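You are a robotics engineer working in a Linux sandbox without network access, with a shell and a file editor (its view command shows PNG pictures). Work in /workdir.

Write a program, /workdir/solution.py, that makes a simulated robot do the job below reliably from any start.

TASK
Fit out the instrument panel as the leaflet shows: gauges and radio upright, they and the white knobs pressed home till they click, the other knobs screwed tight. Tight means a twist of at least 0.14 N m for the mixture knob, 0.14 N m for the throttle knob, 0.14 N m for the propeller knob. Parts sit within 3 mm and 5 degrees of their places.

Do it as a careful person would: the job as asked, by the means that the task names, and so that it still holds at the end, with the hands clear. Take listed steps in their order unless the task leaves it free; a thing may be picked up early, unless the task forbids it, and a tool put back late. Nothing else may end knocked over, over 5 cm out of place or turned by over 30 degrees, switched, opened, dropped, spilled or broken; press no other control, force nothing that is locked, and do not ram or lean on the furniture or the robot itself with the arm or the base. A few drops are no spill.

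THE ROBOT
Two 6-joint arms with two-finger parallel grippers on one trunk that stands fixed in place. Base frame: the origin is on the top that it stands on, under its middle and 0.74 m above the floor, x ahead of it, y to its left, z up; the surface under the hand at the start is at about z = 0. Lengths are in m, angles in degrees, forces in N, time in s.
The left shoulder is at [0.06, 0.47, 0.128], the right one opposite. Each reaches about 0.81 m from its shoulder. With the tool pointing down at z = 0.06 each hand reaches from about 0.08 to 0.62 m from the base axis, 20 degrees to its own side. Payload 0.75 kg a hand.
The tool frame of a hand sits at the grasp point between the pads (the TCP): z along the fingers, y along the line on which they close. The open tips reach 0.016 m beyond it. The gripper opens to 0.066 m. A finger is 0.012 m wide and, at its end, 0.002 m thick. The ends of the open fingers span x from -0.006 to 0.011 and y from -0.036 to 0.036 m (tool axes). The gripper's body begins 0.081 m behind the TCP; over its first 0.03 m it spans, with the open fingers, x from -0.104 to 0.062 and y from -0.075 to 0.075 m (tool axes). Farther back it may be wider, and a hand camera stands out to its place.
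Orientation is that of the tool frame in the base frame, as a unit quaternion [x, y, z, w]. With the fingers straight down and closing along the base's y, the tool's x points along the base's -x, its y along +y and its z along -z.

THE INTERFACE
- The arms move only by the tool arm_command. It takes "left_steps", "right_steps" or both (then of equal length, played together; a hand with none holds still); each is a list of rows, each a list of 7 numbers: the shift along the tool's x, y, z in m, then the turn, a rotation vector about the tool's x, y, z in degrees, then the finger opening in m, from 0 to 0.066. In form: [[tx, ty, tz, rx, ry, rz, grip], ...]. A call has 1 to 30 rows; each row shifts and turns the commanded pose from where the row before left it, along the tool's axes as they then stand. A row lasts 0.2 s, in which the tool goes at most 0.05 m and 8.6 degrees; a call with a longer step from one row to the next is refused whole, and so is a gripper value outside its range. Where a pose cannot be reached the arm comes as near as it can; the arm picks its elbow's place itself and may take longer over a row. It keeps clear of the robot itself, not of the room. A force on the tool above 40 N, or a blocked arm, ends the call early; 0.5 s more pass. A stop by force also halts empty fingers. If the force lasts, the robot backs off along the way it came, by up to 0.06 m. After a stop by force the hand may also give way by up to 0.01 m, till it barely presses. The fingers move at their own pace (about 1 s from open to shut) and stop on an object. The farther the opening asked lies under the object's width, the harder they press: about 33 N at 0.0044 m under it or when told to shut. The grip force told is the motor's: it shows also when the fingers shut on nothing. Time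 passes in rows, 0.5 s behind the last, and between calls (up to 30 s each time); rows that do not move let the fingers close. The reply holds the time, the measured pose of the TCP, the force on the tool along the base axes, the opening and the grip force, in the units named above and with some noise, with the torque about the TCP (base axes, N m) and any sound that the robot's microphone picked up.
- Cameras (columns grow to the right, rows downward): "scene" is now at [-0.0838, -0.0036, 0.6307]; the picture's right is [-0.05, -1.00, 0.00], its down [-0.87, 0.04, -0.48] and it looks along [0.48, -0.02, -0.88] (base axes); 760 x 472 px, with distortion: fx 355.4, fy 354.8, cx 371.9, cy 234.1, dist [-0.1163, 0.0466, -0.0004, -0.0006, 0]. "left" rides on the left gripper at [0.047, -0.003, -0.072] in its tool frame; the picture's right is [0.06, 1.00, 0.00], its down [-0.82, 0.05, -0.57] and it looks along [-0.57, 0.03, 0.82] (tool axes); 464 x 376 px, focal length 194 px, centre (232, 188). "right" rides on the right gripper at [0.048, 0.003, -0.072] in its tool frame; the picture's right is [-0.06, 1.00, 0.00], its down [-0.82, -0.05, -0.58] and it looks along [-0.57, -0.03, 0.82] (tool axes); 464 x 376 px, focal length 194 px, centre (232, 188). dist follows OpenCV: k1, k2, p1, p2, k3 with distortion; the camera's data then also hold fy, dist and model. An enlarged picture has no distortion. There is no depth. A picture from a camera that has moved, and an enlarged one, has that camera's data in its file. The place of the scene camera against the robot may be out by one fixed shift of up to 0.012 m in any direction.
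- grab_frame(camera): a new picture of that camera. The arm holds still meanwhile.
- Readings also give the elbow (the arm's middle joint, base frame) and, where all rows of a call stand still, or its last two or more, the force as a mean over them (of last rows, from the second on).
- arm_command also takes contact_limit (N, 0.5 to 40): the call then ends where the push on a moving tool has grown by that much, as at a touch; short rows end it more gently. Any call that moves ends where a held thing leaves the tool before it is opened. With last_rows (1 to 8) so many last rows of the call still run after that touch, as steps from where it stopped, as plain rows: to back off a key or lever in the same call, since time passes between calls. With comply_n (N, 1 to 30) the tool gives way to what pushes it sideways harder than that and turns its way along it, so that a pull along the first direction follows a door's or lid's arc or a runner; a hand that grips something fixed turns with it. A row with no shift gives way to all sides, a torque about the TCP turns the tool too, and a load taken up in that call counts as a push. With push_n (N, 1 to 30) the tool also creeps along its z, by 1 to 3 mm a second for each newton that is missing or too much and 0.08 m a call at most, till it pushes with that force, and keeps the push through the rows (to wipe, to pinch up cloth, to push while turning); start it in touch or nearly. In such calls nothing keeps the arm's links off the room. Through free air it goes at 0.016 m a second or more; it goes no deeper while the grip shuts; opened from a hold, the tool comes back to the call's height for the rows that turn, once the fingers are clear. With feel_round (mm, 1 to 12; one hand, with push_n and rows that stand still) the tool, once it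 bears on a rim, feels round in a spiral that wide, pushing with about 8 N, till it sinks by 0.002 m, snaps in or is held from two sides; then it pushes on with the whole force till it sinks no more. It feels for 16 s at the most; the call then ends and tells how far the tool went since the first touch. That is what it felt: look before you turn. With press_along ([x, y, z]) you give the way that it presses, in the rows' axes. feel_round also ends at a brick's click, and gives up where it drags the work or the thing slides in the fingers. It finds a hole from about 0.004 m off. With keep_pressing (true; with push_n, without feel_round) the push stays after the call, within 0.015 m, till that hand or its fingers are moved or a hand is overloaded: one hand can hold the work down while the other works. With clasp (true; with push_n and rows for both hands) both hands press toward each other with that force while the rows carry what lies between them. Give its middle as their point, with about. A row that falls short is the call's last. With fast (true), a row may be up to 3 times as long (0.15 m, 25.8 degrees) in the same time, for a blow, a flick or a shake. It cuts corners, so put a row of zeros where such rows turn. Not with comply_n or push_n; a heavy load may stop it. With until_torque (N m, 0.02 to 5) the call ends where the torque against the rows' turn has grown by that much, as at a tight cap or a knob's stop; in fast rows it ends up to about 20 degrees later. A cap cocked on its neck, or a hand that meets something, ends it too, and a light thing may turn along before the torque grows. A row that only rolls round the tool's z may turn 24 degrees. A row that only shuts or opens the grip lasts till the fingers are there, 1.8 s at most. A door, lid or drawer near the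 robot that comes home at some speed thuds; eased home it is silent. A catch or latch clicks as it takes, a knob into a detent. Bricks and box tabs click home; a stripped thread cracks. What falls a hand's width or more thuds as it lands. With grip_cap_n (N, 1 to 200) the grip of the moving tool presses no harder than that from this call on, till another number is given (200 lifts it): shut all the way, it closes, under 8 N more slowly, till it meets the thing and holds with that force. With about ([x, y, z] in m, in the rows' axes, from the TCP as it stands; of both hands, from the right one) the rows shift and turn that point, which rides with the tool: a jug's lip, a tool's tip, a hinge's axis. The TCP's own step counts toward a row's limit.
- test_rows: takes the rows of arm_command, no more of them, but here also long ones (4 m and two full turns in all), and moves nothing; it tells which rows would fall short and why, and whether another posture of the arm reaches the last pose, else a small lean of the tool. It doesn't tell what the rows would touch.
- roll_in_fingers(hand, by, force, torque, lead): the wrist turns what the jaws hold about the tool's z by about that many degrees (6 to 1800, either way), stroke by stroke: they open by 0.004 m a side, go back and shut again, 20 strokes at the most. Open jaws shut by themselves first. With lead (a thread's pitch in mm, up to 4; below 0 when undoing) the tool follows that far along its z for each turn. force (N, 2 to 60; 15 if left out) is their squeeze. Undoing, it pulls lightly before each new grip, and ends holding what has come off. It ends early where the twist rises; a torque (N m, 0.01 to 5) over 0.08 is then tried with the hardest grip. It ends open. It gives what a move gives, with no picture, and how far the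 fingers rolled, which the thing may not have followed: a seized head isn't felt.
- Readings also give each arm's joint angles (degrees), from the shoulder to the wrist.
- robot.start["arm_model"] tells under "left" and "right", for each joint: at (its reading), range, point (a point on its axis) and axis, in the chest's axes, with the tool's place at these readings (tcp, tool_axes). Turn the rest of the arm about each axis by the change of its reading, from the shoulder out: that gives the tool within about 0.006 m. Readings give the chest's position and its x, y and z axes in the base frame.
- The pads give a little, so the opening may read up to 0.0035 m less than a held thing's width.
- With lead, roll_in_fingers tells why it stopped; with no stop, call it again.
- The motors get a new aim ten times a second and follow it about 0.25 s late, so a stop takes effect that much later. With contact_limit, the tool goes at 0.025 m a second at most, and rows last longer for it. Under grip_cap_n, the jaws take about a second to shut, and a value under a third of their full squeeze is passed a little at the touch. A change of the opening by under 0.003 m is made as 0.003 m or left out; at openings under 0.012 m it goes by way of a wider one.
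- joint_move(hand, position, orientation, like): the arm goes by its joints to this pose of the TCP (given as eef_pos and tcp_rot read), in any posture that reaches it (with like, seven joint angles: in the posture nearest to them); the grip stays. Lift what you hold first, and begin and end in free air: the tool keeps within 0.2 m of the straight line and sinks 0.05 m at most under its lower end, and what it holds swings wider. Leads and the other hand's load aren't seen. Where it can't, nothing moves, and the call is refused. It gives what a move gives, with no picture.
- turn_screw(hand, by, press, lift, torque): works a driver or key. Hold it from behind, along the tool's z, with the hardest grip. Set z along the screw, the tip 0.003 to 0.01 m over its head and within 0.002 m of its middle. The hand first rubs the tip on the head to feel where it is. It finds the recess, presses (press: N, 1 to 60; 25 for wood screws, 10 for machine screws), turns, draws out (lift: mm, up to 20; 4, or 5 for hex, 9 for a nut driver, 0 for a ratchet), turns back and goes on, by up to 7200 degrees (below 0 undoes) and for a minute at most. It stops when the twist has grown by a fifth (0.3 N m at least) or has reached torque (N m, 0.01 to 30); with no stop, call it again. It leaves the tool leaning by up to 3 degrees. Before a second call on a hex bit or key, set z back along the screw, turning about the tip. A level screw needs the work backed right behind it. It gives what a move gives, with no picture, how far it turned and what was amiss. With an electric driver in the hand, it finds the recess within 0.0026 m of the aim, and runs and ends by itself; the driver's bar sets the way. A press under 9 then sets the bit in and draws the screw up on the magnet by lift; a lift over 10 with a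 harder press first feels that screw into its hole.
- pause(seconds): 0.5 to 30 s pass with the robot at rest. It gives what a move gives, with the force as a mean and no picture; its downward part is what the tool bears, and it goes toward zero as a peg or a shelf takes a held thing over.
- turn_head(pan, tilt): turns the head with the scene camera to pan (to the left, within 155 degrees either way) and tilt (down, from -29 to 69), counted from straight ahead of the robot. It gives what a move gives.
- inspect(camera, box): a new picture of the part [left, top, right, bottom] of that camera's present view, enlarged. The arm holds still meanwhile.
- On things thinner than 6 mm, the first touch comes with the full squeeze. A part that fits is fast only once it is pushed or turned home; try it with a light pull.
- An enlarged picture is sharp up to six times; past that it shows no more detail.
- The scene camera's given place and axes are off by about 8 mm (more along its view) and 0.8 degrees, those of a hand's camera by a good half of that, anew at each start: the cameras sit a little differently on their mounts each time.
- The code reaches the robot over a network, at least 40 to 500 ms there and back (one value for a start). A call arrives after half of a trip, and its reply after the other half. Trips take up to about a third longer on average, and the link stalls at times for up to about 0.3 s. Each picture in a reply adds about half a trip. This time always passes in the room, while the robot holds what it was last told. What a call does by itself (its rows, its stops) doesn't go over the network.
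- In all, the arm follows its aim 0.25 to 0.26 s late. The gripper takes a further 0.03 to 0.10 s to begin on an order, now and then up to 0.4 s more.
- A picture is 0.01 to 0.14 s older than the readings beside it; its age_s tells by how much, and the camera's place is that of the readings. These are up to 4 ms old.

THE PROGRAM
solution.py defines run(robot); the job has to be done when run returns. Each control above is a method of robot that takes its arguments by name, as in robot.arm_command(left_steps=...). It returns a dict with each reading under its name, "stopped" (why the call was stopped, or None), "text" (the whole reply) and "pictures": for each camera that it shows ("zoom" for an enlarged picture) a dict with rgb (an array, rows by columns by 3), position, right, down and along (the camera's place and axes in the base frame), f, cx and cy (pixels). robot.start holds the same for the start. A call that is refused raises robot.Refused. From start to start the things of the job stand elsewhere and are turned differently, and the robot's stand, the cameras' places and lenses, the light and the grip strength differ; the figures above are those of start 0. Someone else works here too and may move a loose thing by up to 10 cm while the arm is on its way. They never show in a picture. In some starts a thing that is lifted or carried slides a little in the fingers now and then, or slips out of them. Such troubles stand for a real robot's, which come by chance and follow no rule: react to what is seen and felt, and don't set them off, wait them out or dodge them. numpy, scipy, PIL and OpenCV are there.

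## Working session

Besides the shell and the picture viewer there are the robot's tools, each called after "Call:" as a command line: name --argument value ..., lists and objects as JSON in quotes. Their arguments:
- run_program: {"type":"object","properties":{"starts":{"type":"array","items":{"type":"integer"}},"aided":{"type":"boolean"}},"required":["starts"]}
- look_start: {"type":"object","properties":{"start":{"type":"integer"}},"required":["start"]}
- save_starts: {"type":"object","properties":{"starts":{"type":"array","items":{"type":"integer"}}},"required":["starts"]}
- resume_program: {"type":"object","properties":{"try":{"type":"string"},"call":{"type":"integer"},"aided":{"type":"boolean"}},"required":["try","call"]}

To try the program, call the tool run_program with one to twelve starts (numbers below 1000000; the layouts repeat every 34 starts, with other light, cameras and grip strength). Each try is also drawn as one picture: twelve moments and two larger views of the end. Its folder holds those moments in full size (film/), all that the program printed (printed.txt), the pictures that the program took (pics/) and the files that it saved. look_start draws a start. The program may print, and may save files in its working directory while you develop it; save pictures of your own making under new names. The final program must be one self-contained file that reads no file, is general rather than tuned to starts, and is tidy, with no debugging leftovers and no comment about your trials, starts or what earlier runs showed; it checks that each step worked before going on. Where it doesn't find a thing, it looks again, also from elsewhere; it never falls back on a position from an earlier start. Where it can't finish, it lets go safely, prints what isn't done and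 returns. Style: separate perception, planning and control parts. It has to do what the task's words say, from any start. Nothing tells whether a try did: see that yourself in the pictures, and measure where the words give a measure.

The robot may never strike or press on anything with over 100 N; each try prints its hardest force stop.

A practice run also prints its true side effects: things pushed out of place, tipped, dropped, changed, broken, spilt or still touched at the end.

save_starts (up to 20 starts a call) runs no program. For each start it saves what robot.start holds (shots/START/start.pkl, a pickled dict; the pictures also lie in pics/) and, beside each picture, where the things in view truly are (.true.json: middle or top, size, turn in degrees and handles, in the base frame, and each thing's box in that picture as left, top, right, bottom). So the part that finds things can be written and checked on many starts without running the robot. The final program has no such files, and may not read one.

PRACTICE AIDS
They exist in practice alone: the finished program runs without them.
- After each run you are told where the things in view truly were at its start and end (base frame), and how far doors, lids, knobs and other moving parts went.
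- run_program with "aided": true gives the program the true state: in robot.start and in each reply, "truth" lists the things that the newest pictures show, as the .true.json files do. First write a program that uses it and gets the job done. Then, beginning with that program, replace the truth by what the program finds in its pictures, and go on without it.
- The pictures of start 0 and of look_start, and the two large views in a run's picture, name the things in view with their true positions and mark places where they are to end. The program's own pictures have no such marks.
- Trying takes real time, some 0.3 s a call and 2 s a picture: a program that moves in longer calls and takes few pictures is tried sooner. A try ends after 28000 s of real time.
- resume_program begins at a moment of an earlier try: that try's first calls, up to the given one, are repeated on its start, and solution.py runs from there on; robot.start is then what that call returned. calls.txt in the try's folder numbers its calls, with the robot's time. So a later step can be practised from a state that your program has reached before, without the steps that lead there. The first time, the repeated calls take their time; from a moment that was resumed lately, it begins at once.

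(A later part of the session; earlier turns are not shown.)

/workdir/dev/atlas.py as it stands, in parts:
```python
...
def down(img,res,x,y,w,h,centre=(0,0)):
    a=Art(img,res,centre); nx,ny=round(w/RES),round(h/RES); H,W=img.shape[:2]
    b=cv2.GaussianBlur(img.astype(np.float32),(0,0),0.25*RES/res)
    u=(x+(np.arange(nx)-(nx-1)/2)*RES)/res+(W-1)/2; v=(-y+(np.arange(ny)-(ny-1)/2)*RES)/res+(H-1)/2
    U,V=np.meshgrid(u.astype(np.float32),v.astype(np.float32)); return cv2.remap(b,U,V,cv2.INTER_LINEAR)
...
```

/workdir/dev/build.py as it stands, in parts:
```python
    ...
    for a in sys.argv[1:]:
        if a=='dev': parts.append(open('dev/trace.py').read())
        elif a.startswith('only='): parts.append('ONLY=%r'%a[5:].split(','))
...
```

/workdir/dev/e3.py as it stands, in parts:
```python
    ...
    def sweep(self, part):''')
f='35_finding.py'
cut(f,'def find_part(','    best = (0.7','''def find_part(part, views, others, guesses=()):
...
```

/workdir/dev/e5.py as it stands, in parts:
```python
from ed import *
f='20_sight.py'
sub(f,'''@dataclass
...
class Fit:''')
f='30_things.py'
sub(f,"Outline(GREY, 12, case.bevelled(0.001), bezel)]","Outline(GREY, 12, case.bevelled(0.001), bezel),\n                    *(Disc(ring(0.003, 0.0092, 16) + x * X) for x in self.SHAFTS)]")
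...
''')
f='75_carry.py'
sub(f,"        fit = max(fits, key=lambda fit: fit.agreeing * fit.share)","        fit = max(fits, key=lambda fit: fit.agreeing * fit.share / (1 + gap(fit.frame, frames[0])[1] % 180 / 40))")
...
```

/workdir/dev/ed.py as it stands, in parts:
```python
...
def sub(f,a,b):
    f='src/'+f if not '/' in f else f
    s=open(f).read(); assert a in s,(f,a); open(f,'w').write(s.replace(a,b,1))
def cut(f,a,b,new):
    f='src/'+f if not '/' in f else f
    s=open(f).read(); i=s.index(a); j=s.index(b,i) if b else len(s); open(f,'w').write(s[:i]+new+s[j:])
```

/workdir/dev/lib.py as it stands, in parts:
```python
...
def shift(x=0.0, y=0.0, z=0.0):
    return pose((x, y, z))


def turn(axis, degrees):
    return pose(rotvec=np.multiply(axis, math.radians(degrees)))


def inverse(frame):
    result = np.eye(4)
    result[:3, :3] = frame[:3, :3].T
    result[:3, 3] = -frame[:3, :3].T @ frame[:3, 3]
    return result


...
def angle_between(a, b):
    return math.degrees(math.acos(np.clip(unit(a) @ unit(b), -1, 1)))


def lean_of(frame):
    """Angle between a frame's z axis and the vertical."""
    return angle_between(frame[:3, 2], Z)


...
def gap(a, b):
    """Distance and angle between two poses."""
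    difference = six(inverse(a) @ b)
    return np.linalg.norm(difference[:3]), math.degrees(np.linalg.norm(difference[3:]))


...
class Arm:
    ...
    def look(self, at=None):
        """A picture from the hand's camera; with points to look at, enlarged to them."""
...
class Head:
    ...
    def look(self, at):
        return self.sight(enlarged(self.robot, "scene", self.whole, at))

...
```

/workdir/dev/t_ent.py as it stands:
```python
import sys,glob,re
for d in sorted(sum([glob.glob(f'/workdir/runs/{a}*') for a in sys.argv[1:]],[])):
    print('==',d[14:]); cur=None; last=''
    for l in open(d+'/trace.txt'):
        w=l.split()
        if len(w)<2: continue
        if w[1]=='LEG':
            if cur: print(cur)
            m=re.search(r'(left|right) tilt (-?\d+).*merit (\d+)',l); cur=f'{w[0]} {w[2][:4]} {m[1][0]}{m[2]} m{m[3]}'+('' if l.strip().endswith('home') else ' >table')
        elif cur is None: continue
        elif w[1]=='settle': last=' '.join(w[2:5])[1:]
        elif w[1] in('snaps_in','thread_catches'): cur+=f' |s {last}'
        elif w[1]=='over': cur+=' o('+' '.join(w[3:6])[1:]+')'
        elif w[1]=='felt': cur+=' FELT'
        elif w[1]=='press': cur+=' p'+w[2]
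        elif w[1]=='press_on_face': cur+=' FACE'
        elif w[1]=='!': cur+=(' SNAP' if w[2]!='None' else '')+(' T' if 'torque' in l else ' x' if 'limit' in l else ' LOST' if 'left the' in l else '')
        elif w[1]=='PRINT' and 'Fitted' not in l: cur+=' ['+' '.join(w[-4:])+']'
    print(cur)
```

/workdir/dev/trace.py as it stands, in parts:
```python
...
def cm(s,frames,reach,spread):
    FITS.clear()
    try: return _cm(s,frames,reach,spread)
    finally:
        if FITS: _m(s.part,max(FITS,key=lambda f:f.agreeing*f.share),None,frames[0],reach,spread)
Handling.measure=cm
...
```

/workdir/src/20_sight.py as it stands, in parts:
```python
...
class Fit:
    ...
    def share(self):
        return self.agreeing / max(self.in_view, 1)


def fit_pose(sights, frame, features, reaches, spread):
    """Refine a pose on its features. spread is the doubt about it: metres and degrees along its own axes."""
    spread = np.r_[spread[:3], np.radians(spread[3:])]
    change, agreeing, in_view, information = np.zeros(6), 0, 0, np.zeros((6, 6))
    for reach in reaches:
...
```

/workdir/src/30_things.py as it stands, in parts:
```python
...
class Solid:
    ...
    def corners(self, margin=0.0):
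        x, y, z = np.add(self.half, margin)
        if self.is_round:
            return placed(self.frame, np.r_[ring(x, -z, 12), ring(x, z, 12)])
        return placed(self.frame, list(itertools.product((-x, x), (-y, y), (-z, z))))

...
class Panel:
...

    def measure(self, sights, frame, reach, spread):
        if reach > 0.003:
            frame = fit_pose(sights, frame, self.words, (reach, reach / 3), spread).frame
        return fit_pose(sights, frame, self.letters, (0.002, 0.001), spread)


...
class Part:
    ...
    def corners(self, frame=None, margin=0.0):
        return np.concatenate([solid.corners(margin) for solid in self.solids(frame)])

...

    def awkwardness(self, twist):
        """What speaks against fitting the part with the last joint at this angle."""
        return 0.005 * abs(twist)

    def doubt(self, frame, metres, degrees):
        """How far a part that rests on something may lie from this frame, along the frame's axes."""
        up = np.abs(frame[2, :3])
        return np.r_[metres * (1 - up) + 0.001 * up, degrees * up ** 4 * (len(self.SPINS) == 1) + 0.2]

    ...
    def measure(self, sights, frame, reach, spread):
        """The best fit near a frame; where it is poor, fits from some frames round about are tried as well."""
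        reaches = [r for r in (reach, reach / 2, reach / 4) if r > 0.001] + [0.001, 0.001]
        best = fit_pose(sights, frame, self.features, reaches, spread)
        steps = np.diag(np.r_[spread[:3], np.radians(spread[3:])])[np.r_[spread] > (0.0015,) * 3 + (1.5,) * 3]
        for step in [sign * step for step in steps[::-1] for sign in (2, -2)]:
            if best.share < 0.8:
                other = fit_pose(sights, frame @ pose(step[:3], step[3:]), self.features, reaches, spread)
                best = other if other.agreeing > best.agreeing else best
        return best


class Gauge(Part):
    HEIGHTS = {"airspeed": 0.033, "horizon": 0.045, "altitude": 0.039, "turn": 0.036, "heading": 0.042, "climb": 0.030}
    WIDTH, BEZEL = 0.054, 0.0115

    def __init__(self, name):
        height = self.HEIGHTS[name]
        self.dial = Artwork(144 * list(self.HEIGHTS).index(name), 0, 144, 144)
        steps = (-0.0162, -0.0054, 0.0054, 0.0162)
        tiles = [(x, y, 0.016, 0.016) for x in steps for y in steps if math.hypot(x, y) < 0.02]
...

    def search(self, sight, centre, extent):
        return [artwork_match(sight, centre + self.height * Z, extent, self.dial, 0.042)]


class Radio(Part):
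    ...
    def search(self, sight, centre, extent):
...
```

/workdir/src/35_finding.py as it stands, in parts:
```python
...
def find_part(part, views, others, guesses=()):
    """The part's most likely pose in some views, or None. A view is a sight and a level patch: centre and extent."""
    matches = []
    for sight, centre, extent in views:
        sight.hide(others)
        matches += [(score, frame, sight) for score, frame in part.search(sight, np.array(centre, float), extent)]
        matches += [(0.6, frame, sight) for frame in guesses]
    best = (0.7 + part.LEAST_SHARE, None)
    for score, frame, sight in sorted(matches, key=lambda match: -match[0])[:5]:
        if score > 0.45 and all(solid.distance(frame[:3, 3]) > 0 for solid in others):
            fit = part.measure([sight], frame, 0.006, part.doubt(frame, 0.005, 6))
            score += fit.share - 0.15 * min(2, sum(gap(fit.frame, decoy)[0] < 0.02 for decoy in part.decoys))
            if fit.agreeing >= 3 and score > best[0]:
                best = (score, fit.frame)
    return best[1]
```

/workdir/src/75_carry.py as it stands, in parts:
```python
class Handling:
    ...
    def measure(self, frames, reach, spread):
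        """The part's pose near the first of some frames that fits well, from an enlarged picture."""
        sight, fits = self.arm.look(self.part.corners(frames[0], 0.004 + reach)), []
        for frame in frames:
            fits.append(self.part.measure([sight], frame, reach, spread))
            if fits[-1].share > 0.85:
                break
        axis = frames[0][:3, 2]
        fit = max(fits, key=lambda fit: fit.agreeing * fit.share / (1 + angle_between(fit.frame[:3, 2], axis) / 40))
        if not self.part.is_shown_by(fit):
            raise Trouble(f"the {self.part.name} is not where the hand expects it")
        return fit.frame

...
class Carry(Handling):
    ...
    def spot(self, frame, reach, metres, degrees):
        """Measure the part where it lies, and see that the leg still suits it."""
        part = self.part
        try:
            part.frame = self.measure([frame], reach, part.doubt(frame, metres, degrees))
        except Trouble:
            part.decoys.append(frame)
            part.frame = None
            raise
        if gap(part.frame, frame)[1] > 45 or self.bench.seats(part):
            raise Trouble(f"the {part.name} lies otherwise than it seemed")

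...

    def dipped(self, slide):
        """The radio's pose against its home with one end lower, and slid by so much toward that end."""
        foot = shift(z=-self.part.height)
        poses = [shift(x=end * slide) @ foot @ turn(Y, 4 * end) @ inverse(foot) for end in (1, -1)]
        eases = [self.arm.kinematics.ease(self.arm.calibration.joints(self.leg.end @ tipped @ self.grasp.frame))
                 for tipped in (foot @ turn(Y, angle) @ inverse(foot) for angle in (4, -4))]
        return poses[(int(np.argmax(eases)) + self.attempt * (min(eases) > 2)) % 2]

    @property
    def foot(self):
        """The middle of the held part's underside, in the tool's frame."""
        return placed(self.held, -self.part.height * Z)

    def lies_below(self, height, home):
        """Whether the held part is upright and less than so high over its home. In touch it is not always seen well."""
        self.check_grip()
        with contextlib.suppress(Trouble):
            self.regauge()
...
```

View /workdir/tmp/m.png

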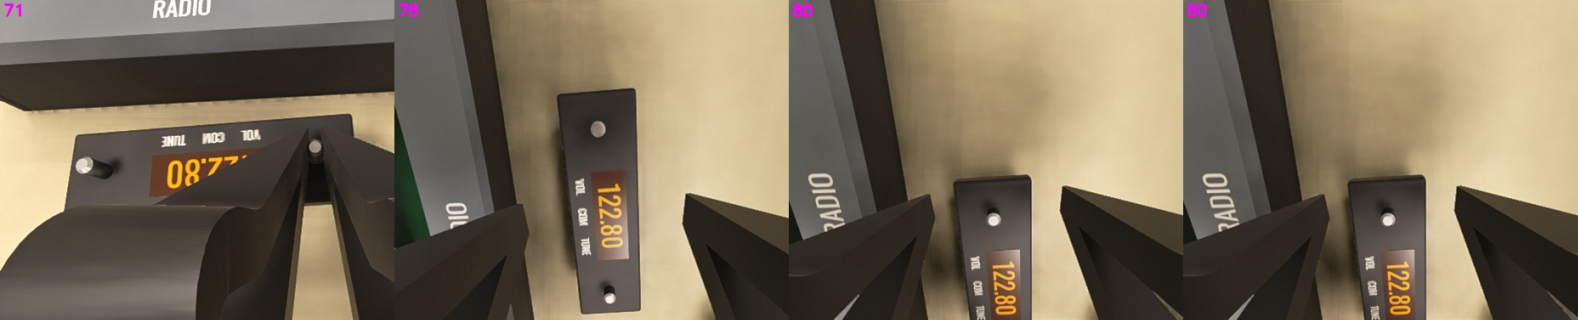

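```bash
cd /workdir/dev; cat > e6.py <<'E'
from ed import *
f='30_things.py'
cut(f,'''    def measure(self, sights, frame, reach, spread):
        """Lying, it may''','    def search(self, sight, centre, extent):\n        body','''    def lookalikes(self, frame):
        """Lying, it may rest on either long side; only its face tells which."""
        return [frame, frame @ turn(Z, 180)] if lean_of(frame) > 45 else [frame]

''')
sub(f,'''    def awkwardness(self, twist):
        """What''','''    def lookalikes(self, frame):
        """The poses that are easily taken for this one, itself first."""
        return [frame]

    def awkwardness(self, twist):
        """What''')
f='20_sight.py'
sub(f,'''        return self.agreeing / max(self.in_view, 1)
''','''        return self.agreeing / max(self.in_view, 1)

    def merit(self, expected):
        """How much speaks for the pose, given the one that was expected."""
        turned, leant = gap(self.frame, expected)[1], angle_between(self.frame[:3, 2], expected[:3, 2])
        return (self.agreeing - turned / 50) * self.share / (1 + min(leant, 40) / 40)
''')
f='35_finding.py'
sub(f,"            fit = part.measure([sight], frame, 0.006, part.doubt(frame, 0.005, 6))\n","            fit = part.best_fit(sight, part.lookalikes(frame), 0.006, part.doubt(frame, 0.005, 6))\n")
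f='30_things.py'
sub(f,'''                best = other if other.agreeing > best.agreeing else best
        return best
''','''                best = other if other.agreeing > best.agreeing else best
        return best

    def best_fit(self, sight, frames, reach, spread):
        """The fit near the first of some frames that fits well, or else the best one."""
        fits = []
        for frame in frames:
            fits.append(self.measure([sight], frame, reach, spread))
            if fits[-1].share > 0.85:
                break
        return max(fits, key=lambda fit: fit.merit(frames[0]))
''')
f='75_carry.py'
cut(f,'''        """The part's pose near the first of some''','        if not self.part.is_shown_by','''        """The part's pose near one of some frames, from an enlarged picture."""
        fit = self.part.best_fit(self.arm.look(self.part.corners(frames[0], 0.004 + reach)), frames, reach, spread)
''')
sub(f,"part.frame = self.measure([frame], reach, part.doubt(frame, metres, degrees))","part.frame = self.measure(part.lookalikes(frame), reach, part.doubt(frame, metres, degrees))")
cut(f,'    def dipped(self, slide):','    @property\n    def foot','''    def dipped(self, slide):
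        """The radio's pose against its home with one end lower, and slid by so much toward that end.

        The end away from the shoulder goes first, since the arm levels it on the way down.
        """
        outward = (self.leg.end[:3, 3] - self.arm.kinematics.shoulder) @ self.leg.end[:3, 0]
        end = math.copysign(1, outward) * (-1 if self.attempt % 3 == 2 else 1)
        foot = shift(z=-self.part.height)
        return shift(x=end * slide) @ foot @ turn(Y, 3.5 * end) @ inverse(foot)

''')
sub('dev/trace.py',"max(FITS,key=lambda f:f.agreeing*f.share)","max(FITS,key=lambda f:f.merit(frames[0]))")
E
python3 e6.py && python3 build.py dev && python3 t_plan.py 3
```

```text
3 airs:l-24(23) hori:r-24(19) alti:l0(30)r-24(22) turn:l-12(25) head:l-24(23) clim:l0(30)l0(30)r-12(24) radi:r0(30)r32(26)r0(27) volu:r0(23) tuni:r0(27) mixt:r0(30) prop:r0(30) thro:r0(30) 21
```

Call:
run_program --starts '[26,6,11,13,14,15,16,17]' --aided true

```text
start 26: the program ran to its end; ended at 946 s after 661 calls; force stops 1, the hardest at 40 N; side effects: none; picture: runs/026_start26/film.png
truly, at the start (base frame, m): airspeed gauge middle [0.148, 0.195, 0.017], turned -28.0 degrees; horizon gauge middle [0.57, 0.268, 0.023], turned -22.0 degrees; altitude gauge middle [0.422, 0.175, 0.02], turned -178.0 degrees; turn gauge middle [0.266, 0.214, 0.018], turned 143.0 degrees; heading gauge middle [0.111, 0.295, 0.021], turned -36.0 degrees; climb gauge middle [0.262, 0.329, 0.015], turned -55.0 degrees; radio module middle [0.33, -0.49, 0.016], turned 50.0 degrees; radio knob middle [0.341, -0.277, 0.007], turned 27.0 degrees; radio knob middle [0.462, -0.028, 0.007], turned 28.0 degrees; mixture knob middle [0.48, -0.293, 0.01], turned 120.0 degrees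; throttle knob middle [0.553, -0.313, 0.01], turned -105.0 degrees; propeller knob middle [0.126, -0.276, 0.01], turned -28.0 degrees; leaflet middle [0.641, -0.052, 0.133], turned -93.0 degrees
truly, at the end (base frame, m): airspeed gauge middle [0.366, 0.068, 0.047], turned -90.0 degrees; horizon gauge middle [0.366, -0.008, 0.041], turned -90.0 degrees; altitude gauge middle [0.366, -0.084, 0.044], turned -90.0 degrees; turn gauge middle [0.288, 0.068, 0.045], turned -90.0 degrees; heading gauge middle [0.288, -0.008, 0.042], turned -90.0 degrees; climb gauge middle [0.288, -0.084, 0.048], turned -90.0 degrees; radio module middle [0.212, -0.008, 0.049], turned -90.0 degrees; radio knob middle [0.212, 0.032, 0.07], turned -102.0 degrees; radio knob middle [0.212, -0.048, 0.07], turned -32.0 degrees; mixture knob middle [0.224, -0.172, 0.084], turned -147.0 degrees; throttle knob middle [0.364, -0.172, 0.084], turned 116.0 degrees; propeller knob middle [0.294, -0.172, 0.084], turned 33.0 degrees

start 6: the program ran to its end; ended at 987 s after 745 calls; force stops 9, the hardest at 40 N; side effects: none; picture: runs/026_start6/film.png
truly, at the start (base frame, m): airspeed gauge middle [0.271, 0.369, 0.017], turned 106.0 degrees; horizon gauge middle [0.444, 0.327, 0.023], turned -124.0 degrees; altitude gauge middle [0.388, 0.412, 0.02], turned -77.0 degrees; turn gauge middle [0.333, 0.238, 0.018], turned -105.0 degrees; heading gauge middle [0.149, 0.286, 0.021], turned 101.0 degrees; climb gauge middle [0.242, 0.278, 0.015], turned 46.0 degrees; radio module middle [0.385, -0.382, 0.016], turned -120.0 degrees; radio knob middle [0.448, -0.065, 0.007], turned 109.0 degrees; radio knob middle [0.551, -0.294, 0.007], turned -134.0 degrees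; mixture knob middle [0.149, -0.22, 0.01], turned -161.0 degrees; throttle knob middle [0.387, -0.267, 0.01], turned -70.0 degrees; propeller knob middle [0.125, 0.021, 0.01], turned 28.0 degrees; leaflet middle [0.606, 0.041, 0.133], turned -92.0 degrees
truly, at the end (base frame, m): airspeed gauge middle [0.366, 0.118, 0.047], turned -90.0 degrees; horizon gauge middle [0.366, 0.042, 0.041], turned -90.0 degrees; altitude gauge middle [0.366, -0.034, 0.044], turned -90.0 degrees; turn gauge middle [0.288, 0.118, 0.045], turned -90.0 degrees; heading gauge middle [0.288, 0.042, 0.042], turned -90.0 degrees; climb gauge middle [0.288, -0.034, 0.048], turned -90.0 degrees; radio module middle [0.212, 0.042, 0.049], turned -90.0 degrees; radio knob middle [0.212, 0.082, 0.07], turned 139.0 degrees; radio knob middle [0.212, 0.002, 0.07], turned 79.0 degrees; mixture knob middle [0.224, -0.122, 0.084], turned -71.0 degrees; throttle knob middle [0.364, -0.122, 0.084], turned 44.0 degrees; propeller knob middle [0.294, -0.122, 0.084], turned 134.0 degrees
248 Trouble: the climb gauge is not where the hand expects it
400 Trouble: the right arm was stopped: stopped in row 22 (right hand): the force on the tool passed its limit at 40 N (the readings are from after the stop); the commanded pose is now the measured one

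start 11: the program ran to its end; ended at 1159 s after 828 calls; force stops 10, the hardest at 55 N; side effects: none; picture: runs/026_start11/film.png
truly, at the start (base frame, m): airspeed gauge middle [0.319, 0.371, 0.017], turned -126.0 degrees; horizon gauge middle [0.099, 0.157, 0.023], turned -18.0 degrees; altitude gauge middle [0.449, 0.385, 0.02], turned -163.0 degrees; turn gauge middle [0.453, 0.269, 0.018], turned -39.0 degrees; heading gauge middle [0.229, 0.31, 0.021], turned -118.0 degrees; climb gauge middle [0.467, 0.027, 0.015], turned 82.0 degrees; radio module middle [0.431, -0.258, 0.016], turned 6.0 degrees; radio knob middle [0.197, -0.156, 0.007], turned 153.0 degrees; radio knob middle [0.451, -0.125, 0.007], turned -39.0 degrees; mixture knob middle [0.268, -0.326, 0.01], turned -124.0 degrees; throttle knob middle [0.457, -0.055, 0.01], turned -87.0 degrees; propeller knob middle [0.11, -0.231, 0.01], turned 25.0 degrees; leaflet middle [0.637, 0.002, 0.133], turned -95.0 degrees
truly, at the end (base frame, m): airspeed gauge middle [0.366, 0.168, 0.047], turned -90.0 degrees; horizon gauge middle [0.366, 0.092, 0.041], turned -90.0 degrees; altitude gauge middle [0.366, 0.016, 0.044], turned -90.0 degrees; turn gauge middle [0.288, 0.168, 0.045], turned -90.0 degrees; heading gauge middle [0.288, 0.092, 0.042], turned -90.0 degrees; climb gauge middle [0.288, 0.016, 0.048], turned -90.0 degrees; radio module middle [0.212, 0.092, 0.049], turned -90.0 degrees; radio knob middle [0.212, 0.052, 0.07], turned 71.0 degrees; radio knob middle [0.212, 0.132, 0.07], turned 25.0 degrees; mixture knob middle [0.268, -0.326, 0.01], turned -124.0 degrees; throttle knob middle [0.364, -0.072, 0.084], turned 94.0 degrees; propeller knob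 middle [0.11, -0.231, 0.01], turned 25.0 degrees
316 Trouble: the radio does not sit in its place
324 Trouble: the radio lies otherwise than it seemed
344 Trouble: the volume knob is not where the hand expects it
437 Trouble: the fingers do not get round the tuning knob
453 Trouble: the fingers do not get round the tuning knob
469 Trouble: the fingers do not get round the tuning knob
553 Trouble: the mixture knob is not where the hand expects it
569 Trouble: the mixture knob is not where the hand expects it
585 Trouble: the mixture knob is not where the hand expects it
601 Trouble: the mixture knob is not where the hand expects it
601 Not done: the mixture knob: the mixture knob is not where the hand expects it
608 Trouble: the propeller knob is not where the hand expects it
624 Trouble: the propeller knob is not where the hand expects it
640 Trouble: the propeller knob is not where the hand expects it
656 Trouble: the propeller knob is not where the hand expects it
656 Not done: the propeller knob: the propeller knob is not where the hand expects it
699 Trouble: a move of the right arm was refused: row 11 steps farther than a row can; nothing moved
750 Trouble: a move of the right arm was refused: row 10 steps farther than a row can; nothing moved

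start 13: the program ran to its end; ended at 1036 s after 619 calls; force stops 4, the hardest at 40 N; side effects: none; picture: runs/026_start13/film.png
truly, at the start (base frame, m): airspeed gauge middle [0.458, 0.204, 0.017], turned -170.0 degrees; horizon gauge middle [0.253, 0.323, 0.023], turned -73.0 degrees; altitude gauge middle [0.136, 0.319, 0.02], turned -111.0 degrees; turn gauge middle [0.372, 0.285, 0.018], turned -18.0 degrees; heading gauge middle [0.276, 0.48, 0.021], turned 133.0 degrees; climb gauge middle [0.441, 0.414, 0.015], turned 112.0 degrees; radio module middle [0.404, -0.387, 0.016], turned 2.0 degrees; radio knob middle [0.442, 0.114, 0.007], turned -7.0 degrees; radio knob middle [0.356, -0.17, 0.007], turned 21.0 degrees; mixture knob middle [0.203, -0.184, 0.01], turned 59.0 degrees; throttle knob middle [0.262, -0.354, 0.01], turned 84.0 degrees; propeller knob middle [0.436, -0.156, 0.01], turned -143.0 degrees; leaflet middle [0.62, 0.128, 0.133], turned -95.0 degrees
truly, at the end (base frame, m): airspeed gauge middle [0.366, 0.168, 0.047], turned -90.0 degrees; horizon gauge middle [0.366, 0.092, 0.041], turned -90.0 degrees; altitude gauge middle [0.366, 0.016, 0.044], turned -90.0 degrees; turn gauge middle [0.288, 0.168, 0.045], turned -90.0 degrees; heading gauge middle [0.288, 0.092, 0.042], turned -90.0 degrees; climb gauge middle [0.288, 0.016, 0.048], turned -90.0 degrees; radio module middle [0.212, 0.092, 0.049], turned -90.0 degrees; radio knob middle [0.212, 0.052, 0.07], turned 26.0 degrees; radio knob middle [0.212, 0.132, 0.07], turned 138.0 degrees; mixture knob middle [0.224, -0.072, 0.084], turned 149.0 degrees; throttle knob middle [0.364, -0.072, 0.084], turned -154.0 degrees; propeller knob middle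 [0.294, -0.072, 0.084], turned 36.0 degrees
177 Trouble: the left arm was stopped: stopped in row 13 (left hand): the held thing left the tool; the commanded pose is now the measured one

start 14: the program ran to its end; ended at 779 s after 598 calls; force stops 4, the hardest at 40 N; side effects: none; picture: runs/026_start14/film.png
truly, at the start (base frame, m): airspeed gauge middle [0.224, 0.314, 0.017], turned -162.0 degrees; horizon gauge middle [0.134, 0.313, 0.023], turned 31.0 degrees; altitude gauge middle [0.577, 0.277, 0.02], turned 140.0 degrees; turn gauge middle [0.463, 0.098, 0.018], turned 96.0 degrees; heading gauge middle [0.1, 0.114, 0.021], turned 39.0 degrees; climb gauge middle [0.474, 0.392, 0.015], turned -132.0 degrees; radio module middle [0.086, -0.213, 0.016], turned -68.0 degrees; radio knob middle [0.246, -0.285, 0.007], turned 33.0 degrees; radio knob middle [0.129, -0.066, 0.007], turned -69.0 degrees; mixture knob middle [0.261, -0.176, 0.01], turned -140.0 degrees; throttle knob middle [0.165, -0.268, 0.01], turned -101.0 degrees; propeller knob middle [0.186, -0.352, 0.01], turned -100.0 degrees; leaflet middle [0.633, -0.001, 0.133], turned -82.0 degrees
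truly, at the end (base frame, m): airspeed gauge middle [0.366, 0.168, 0.047], turned -90.0 degrees; horizon gauge middle [0.366, 0.092, 0.041], turned -90.0 degrees; altitude gauge middle [0.366, 0.016, 0.044], turned -90.0 degrees; turn gauge middle [0.288, 0.168, 0.045], turned -90.0 degrees; heading gauge middle [0.288, 0.092, 0.042], turned -90.0 degrees; climb gauge middle [0.288, 0.016, 0.048], turned -90.0 degrees; radio module middle [0.212, 0.092, 0.049], turned -90.0 degrees; radio knob middle [0.212, 0.052, 0.07], turned 149.0 degrees; radio knob middle [0.212, 0.132, 0.07], turned -40.0 degrees; mixture knob middle [0.224, -0.072, 0.084], turned -76.0 degrees; throttle knob middle [0.364, -0.072, 0.084], turned -10.0 degrees; propeller knob middle [0.294, -0.072, 0.084], turned -6.0 degrees

start 15: the program ran to its end; ended at 983 s after 758 calls; force stops 3, the hardest at 40 N; side effects: none; picture: runs/026_start15/film.png
truly, at the start (base frame, m): airspeed gauge middle [0.288, 0.379, 0.017], turned -84.0 degrees; horizon gauge middle [0.074, 0.255, 0.023], turned -72.0 degrees; altitude gauge middle [0.194, 0.34, 0.02], turned -91.0 degrees; turn gauge middle [0.437, 0.283, 0.018], turned 66.0 degrees; heading gauge middle [0.439, 0.403, 0.021], turned 11.0 degrees; climb gauge middle [0.319, 0.275, 0.015], turned -33.0 degrees; radio module middle [0.398, -0.212, 0.016], turned -36.0 degrees; radio knob middle [0.219, -0.225, 0.007], turned -42.0 degrees; radio knob middle [0.157, -0.362, 0.007], turned -120.0 degrees; mixture knob middle [0.458, 0.043, 0.01], turned 16.0 degrees; throttle knob middle [0.154, -0.293, 0.01], turned 98.0 degrees; propeller knob middle [0.065, -0.122, 0.01], turned 89.0 degrees; leaflet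 middle [0.646, -0.038, 0.133], turned -86.0 degrees
truly, at the end (base frame, m): airspeed gauge middle [0.366, 0.168, 0.047], turned -90.0 degrees; horizon gauge middle [0.366, 0.092, 0.041], turned -90.0 degrees; altitude gauge middle [0.366, 0.016, 0.044], turned -90.0 degrees; turn gauge middle [0.288, 0.168, 0.045], turned -90.0 degrees; heading gauge middle [0.288, 0.092, 0.042], turned -90.0 degrees; climb gauge middle [0.288, 0.016, 0.048], turned -90.0 degrees; radio module middle [0.212, 0.092, 0.049], turned -90.0 degrees; radio knob middle [0.212, 0.132, 0.07], turned 106.0 degrees; radio knob middle [0.212, 0.052, 0.07], turned 32.0 degrees; mixture knob middle [0.224, -0.072, 0.084], turned -149.0 degrees; throttle knob middle [0.364, -0.072, 0.084], turned -172.0 degrees; propeller knob middle [0.294, -0.072, 0.084], turned 150.0 degrees
85 Trouble: the left arm was stopped: stopped in row 10 (left hand): the held thing left the tool; the commanded pose is now the measured one

start 16: the program ran to its end; ended at 1097 s after 656 calls; force stops 1, the hardest at 40 N; side effects: none; picture: runs/026_start16/film.png
truly, at the start (base frame, m): airspeed gauge middle [0.192, 0.336, 0.017], turned -137.0 degrees; horizon gauge middle [0.296, 0.308, 0.023], turned -176.0 degrees; altitude gauge middle [0.567, 0.347, 0.02], turned -1.0 degrees; turn gauge middle [0.49, 0.233, 0.018], turned 139.0 degrees; heading gauge middle [0.043, 0.273, 0.021], turned 21.0 degrees; climb gauge middle [0.036, 0.17, 0.015], turned -160.0 degrees; radio module middle [0.2, -0.325, 0.016], turned 48.0 degrees; radio knob middle [0.324, -0.302, 0.007], turned 158.0 degrees; radio knob middle [0.479, -0.309, 0.007], turned 81.0 degrees; mixture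 knob middle [0.255, -0.177, 0.01], turned -2.0 degrees; throttle knob middle [0.335, -0.172, 0.01], turned 136.0 degrees; propeller knob middle [0.298, -0.42, 0.01], turned 40.0 degrees; leaflet middle [0.612, -0.056, 0.133], turned -101.0 degrees
truly, at the end (base frame, m): airspeed gauge middle [0.366, 0.168, 0.047], turned -90.0 degrees; horizon gauge middle [0.366, 0.092, 0.041], turned -90.0 degrees; altitude gauge middle [0.366, 0.016, 0.044], turned -90.0 degrees; turn gauge middle [0.288, 0.168, 0.045], turned -90.0 degrees; heading gauge middle [0.288, 0.092, 0.042], turned -90.0 degrees; climb gauge middle [0.288, 0.016, 0.048], turned -90.0 degrees; radio module middle [0.212, 0.092, 0.049], turned -90.0 degrees; radio knob middle [0.212, 0.052, 0.07], turned 128.0 degrees; radio knob middle [0.212, 0.132, 0.07], turned -7.0 degrees; mixture knob middle [0.224, -0.072, 0.084], turned 59.0 degrees; throttle knob middle [0.364, -0.072, 0.084], turned 15.0 degrees; propeller knob middle [0.294, -0.072, 0.084], turned 158.0 degrees
295 Trouble: the radio has swung in the fingers

start 17: the program ran to its end; ended at 1548 s after 974 calls; force stops 13, the hardest at 42 N; side effects: none; picture: runs/026_start17/film.png
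truly, at the start (base frame, m): airspeed gauge middle [0.272, 0.488, 0.017], turned -109.0 degrees; altitude gauge middle [0.468, 0.494, 0.02], turned 162.0 degrees; turn gauge middle [0.267, 0.394, 0.018], turned -10.0 degrees; heading gauge middle [0.379, 0.463, 0.021], turned 106.0 degrees; climb gauge middle [0.015, 0.256, 0.015], turned 41.0 degrees; radio module middle [0.369, -0.186, 0.016], turned 1.0 degrees; radio knob middle [0.442, -0.031, 0.007], turned -49.0 degrees; radio knob middle [0.396, -0.136, 0.007], turned -161.0 degrees; mixture knob middle [0.051, -0.224, 0.01], turned -147.0 degrees; throttle knob middle [0.254, -0.079, 0.01], turned -83.0 degrees; propeller knob middle [0.184, -0.273, 0.01], turned -92.0 degrees; mug middle [0.69, -0.41, 0.048], turned -110.0 degrees
truly, at the end (base frame, m): airspeed gauge middle [0.366, 0.268, 0.047], turned -90.0 degrees; horizon gauge middle [0.11, 0.603, 0.023], turned 4.0 degrees; altitude gauge middle [0.366, 0.116, 0.044], turned -90.0 degrees; turn gauge middle [0.288, 0.268, 0.045], turned -90.0 degrees; heading gauge middle [0.288, 0.192, 0.042], turned -90.0 degrees; climb gauge middle [0.288, 0.116, 0.048], turned -90.0 degrees; radio module middle [0.212, 0.192, 0.049], turned -90.0 degrees; radio knob middle [0.212, 0.152, 0.07], turned -169.0 degrees; radio knob middle [0.212, 0.232, 0.07], turned 172.0 degrees; mixture knob middle [0.224, 0.028, 0.084], turned -88.0 degrees; throttle knob middle [0.364, 0.028, 0.084], turned 69.0 degrees; propeller knob middle [0.294, 0.028, 0.084], turned -151.0 degrees
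46 Trouble: the airspeed gauge is not where the hand expects it
114 Trouble: the right arm was stopped: stopped in row 10 (right hand): the force on the tool passed its limit at 41 N (the readings are from after the stop); the commanded pose is now the measured one
133 Trouble: the right arm was stopped: stopped in row 11 (right hand): the force on the tool passed its limit at 40 N (the readings are from after the stop); the commanded pose is now the measured one
152 Trouble: the right arm was stopped: stopped in row 10 (right hand): the force on the tool passed its limit at 40 N (the readings are from after the stop); the commanded pose is now the measured one
173 Trouble: the right arm was stopped: stopped in row 10 (right hand): the arm was blocked (hand on something outside); the commanded pose is now the measured one
192 Trouble: the right arm was stopped: stopped in row 10 (right hand): the force on the tool passed its limit at 40 N (the readings are from after the stop); the commanded pose is now the measured one
211 Trouble: the right arm was stopped: stopped in row 10 (right hand): the force on the tool passed its limit at 40 N (the readings are from after the stop); the commanded pose is now the measured one
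230 Trouble: the right arm was stopped: stopped in row 10 (right hand): the force on the tool passed its limit at 42 N (the readings are from after the stop); the commanded pose is now the measured one
249 Trouble: the right arm was stopped: stopped in row 10 (right hand): the force on the tool passed its limit at 40 N (the readings are from after the stop); the commanded pose is now the measured one
249 Not done: the horizon gauge: the right arm was stopped: stopped in row 10 (right hand): the force on the tool passed its limit at 40 N (the readings are from after the stop); the commanded pose is now the measured one
360 Trouble: the heading gauge has swung in the fingers
530 Trouble: the radio has swung in the fingers
783 Trouble: a move of the right arm was refused: row 9 steps farther than a row can; nothing moved
889 Trouble: the left arm was stopped: stopped in row 6 (left hand): the force on the tool passed its limit at 40 N (the readings are from after the stop); the commanded pose is now the measured one
```

```bash
cd /workdir; cat > dev/tt.sh <<'E'
#!/bin/bash
# tt.sh RUN FROM TO [grep -v pattern]
awk -v a=$2 -v b=$3 '$1+0>=a && $1+0<=b' /workdir/runs/$1*/trace.txt | grep -v -E "${4:-found|  panel|grip 0|carry_over|pick_up|let_go|line_up}" | cut -c1-${W:-130} | sed 's/  */ /g'
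E
chmod +x dev/tt.sh; dev/tt.sh 026_start17 0 20 "xx" | head -16; dev/tt.sh 026_start17 84 116 "grip 0"| head -50;  cat dev/t_ent.py >/dev/null
```

```text
 3 travel left (270 500 300.0 y0 l0.0) [1.6 -0.5 -1.5 -0.3 0.1 -0.0]
 4 travel right (270 -500 300.0 y0 l0.0) [0.5 -0.4 -1.6 -0.1 0.3 0.2]
 7 panel (296 141 51.0 y-90 l0.0) leaflet (657 61 15.0 y-8 l0.0)
 7 survey
 15 found airspeed gauge (278 478 33.2 y-109 l0.0) truth ([0.272, 0.488, 0.017], -109.0)
 15 found horizon gauge None truth ([0.11, 0.603, 0.023], 4.0)
 15 found altitude gauge (473 484 39.2 y162 l0.1) truth ([0.468, 0.494, 0.02], 162.0)
 15 found turn gauge (273 384 36.0 y-10 l0.0) truth ([0.267, 0.394, 0.018], -10.0)
 15 found heading gauge (385 453 42.2 y106 l0.1) truth ([0.379, 0.463, 0.021], 106.0)
 15 found climb gauge (22 246 30.1 y41 l0.0) truth ([0.015, 0.256, 0.015], 41.0)
 15 found radio (375 -208 18.2 y1 l80.5) truth ([0.369, -0.186, 0.016], 1.0)
 15 found volume knob (447 -40 14.4 y0 l0.0) truth 
 15 found tuning knob (402 -145 14.2 y0 l0.0) truth 
 15 found mixture knob (57 -232 20.4 y-0 l0.0) truth ([0.051, -0.224, 0.01], -147.0)
 15 found propeller knob (190 -282 20.2 y-0 l0.0) truth ([0.184, -0.273, 0.01], -92.0)
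 15 found throttle knob (259 -88 20.1 y0 l0.0) truth ([0.254, -0.079, 0.01], -83.0)
 85 measure airspeed gauge 11.0/11.0 (373 259 71.8 y-90 l1.3) moved [-0.0 0.3 -0.1 -0.0 0.0 -0.1]
 85 over home [-0.6 0.3 8.5 -0.3 -1.2 -0.1]
 87 press 10 [10. -6. 23.] (377 258 72.8 y0 l0.4)
 88 press 17 [10. -8. 29.] (377 259 72.6 y-0 l0.3)
 89 ! snap None
 89 press 24 [ 14. -12. 34.] (377 259 71.6 y-0 l0.3)
 90 let_go
 93 check_seat
 94 panel [1.1 -0.5 0.6 0.0 -0.0 -0.0]
 95 measure airspeed gauge 12.0/12.0 (374 258 62.9 y-90 l0.2) moved [0.1 0.0 -0.3 -0.1 -0.1 -0.3]
 95 seat [0.1 0.0 -0.3 -0.1 -0.1 -0.3]
 95 PRINT Fitted the airspeed gauge
 95 PART horizon gauge call 95 t=158 real 263
 95 survey
 96 travel left (270 500 300.0 y0 l0.0) [-1.0 -2.5 1.7 -0.4 -0.5 -0.3]
 104 found horizon gauge None truth ([0.11, 0.603, 0.023], 4.0)
 104 found altitude gauge (473 484 39.2 y162 l0.1) truth ([0.468, 0.494, 0.02], 162.0)
 104 found turn gauge (273 384 36.0 y-10 l0.0) truth ([0.267, 0.394, 0.018], -10.0)
 104 found heading gauge (385 453 42.2 y106 l0.1) truth ([0.379, 0.463, 0.021], 106.0)
 104 found climb gauge (22 246 30.1 y41 l0.0) truth ([0.015, 0.256, 0.015], 41.0)
 104 found radio (375 -208 18.3 y1 l80.5) truth ([0.369, -0.186, 0.016], 1.0)
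 104 found volume knob (447 -40 14.4 y0 l0.0) truth 
 104 found tuning knob (402 -145 14.2 y0 l0.0) truth 
 104 found mixture knob (57 -232 20.3 y-0 l0.0) truth ([0.051, -0.224, 0.01], -147.0)
 104 found propeller knob (190 -282 20.2 y-0 l0.0) truth ([0.184, -0.273, 0.01], -92.0)
 104 found throttle knob (259 -88 20.1 y0 l0.0) truth ([0.254, -0.079, 0.01], -83.0)
 104 search_panel
 105 found horizon gauge None truth ([0.11, 0.603, 0.023], 4.0)
 105 sweep
 106 travel right (445 5 136.3 y-90 l20.0) [-1.3 -1.0 -2.1 -0.1 -0.0 0.2]
 107 found horizon gauge None truth ([0.11, 0.603, 0.023], 4.0)
 108 travel right (270 -500 300.0 y0 l0.0) [0.6 -1.4 -1.0 -0.2 0.4 -0.2]
 109 travel left (464 159 136.2 y45 l20.0) [1.5 -3.2 -1.1 -0.3 0.1 0.2]
 110 found horizon gauge None truth ([0.11, 0.603, 0.023], 4.0)
 111 travel left (470 249 136.2 y0 l20.0) [-0.1 -0.5 0.7 0.2 -0.2 0.1]
 112 found horizon gauge None truth ([0.11, 0.603, 0.023], 4.0)
 113 travel left (270 500 300.0 y0 l0.0) [0.1 -0.1 -1.3 -0.0 0.4 0.0]
 114 ! None stopped in row 10 (right hand): the force on the tool passed its limit at 41 N 
 114 PRINT Trouble: the right arm was stopped: stopped in row 10 (right hand): the force on the tool passed its limit at 41 N (the
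 114 survey
 115 travel right (270 -500 300.0 y0 l0.0) [1.1 -3.3 -5.6 0.2 0.4 -2.2]
```

```bash
cd /workdir; dev/tt.sh 026_start11 545 553;  dev/tt.sh 026_start11 601 608; dev/tt.sh 026_start11 425 437; python3 dev/rl.py 026_start11 547 549 563 603 604 428 430 314
```

```text
 545 measure tuning knob 11.3/12.0 (210 64 77.6 y-89 l0.5) moved [-0.0 0.2 0.1 0.3 0.4 -0.0]
 545 seat [-0.0 0.2 0.1 0.3 0.4 -0.0]
 545 PRINT Fitted the tuning knob
 545 PART mixture knob call 545 t=762 real 716
 545 LEG mixture knob right tilt 0 w 0.0277 merit 31 (269 -312 20.0 y30 l0.0) -> (223 -60 94.0 y150 l0.0) home
 546 travel left (270 500 300.0 y0 l0.0) [-0.1 -0.4 -0.9 0.0 0.1 0.0]
 547 travel right (269 -312 84.5 y30 l0.0) [-0.0 -1.1 -4.9 0.0 0.4 -0.3]
 548 measure mixture knob 4.0/12.0 (284 -311 20.5 y30 l0.0) moved [15.5 1.6 0.5 0.0 0.0 -0.0]
 548 give_up
 553 PRINT Trouble: the mixture knob is not where the hand expects it
 553 survey
 601 PRINT Trouble: the mixture knob is not where the hand expects it
 601 PRINT Not done: the mixture knob: the mixture knob is not where the hand expects it
 601 PART propeller knob call 601 t=828 real 766
 601 LEG propeller knob right tilt 0 w 0.0277 merit 31 (110 -219 20.3 y90 l0.0) -> (293 -59 94.0 y150 l0.0) home
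 602 travel right (110 -219 84.8 y90 l0.0) [-3.0 -0.1 -0.0 -0.1 0.1 -0.5]
 603 measure propeller knob 4.8/12.0 (111 -210 20.3 y90 l0.0) moved [0.6 9.2 0.0 0.0 0.0 0.0]
 603 give_up
 608 PRINT Trouble: the propeller knob is not where the hand expects it
 608 survey
 425 measure tuning knob 8.5/12.0 (196 -142 16.0 y-90 l0.1) moved [-0.1 -0.6 1.3 -0.0 0.0 -0.0]
 427 ! None stopped in row 3 (right hand): the force on the tool passed its limit at 49 N 
 429 ! None stopped in row 4 (right hand): the force on the tool passed its limit at 53 N 
 429 settle [0.2 0.1 9.8 5.2 -2.2 0.7]
 431 ! None stopped in row 4 (right hand): the force on the tool passed its limit at 52 N 
 432 settle [0.8 0.5 11.8 12.8 -5.6 0.7]
 432 give_up
 437 PRINT Trouble: the fingers do not get round the tuning knob
 437 LEG tuning knob right tilt 0 w 0.0191 merit 21 (196 -142 16.0 y60 l0.1) -> (210 64 77.0 y0 l0.0) home
```

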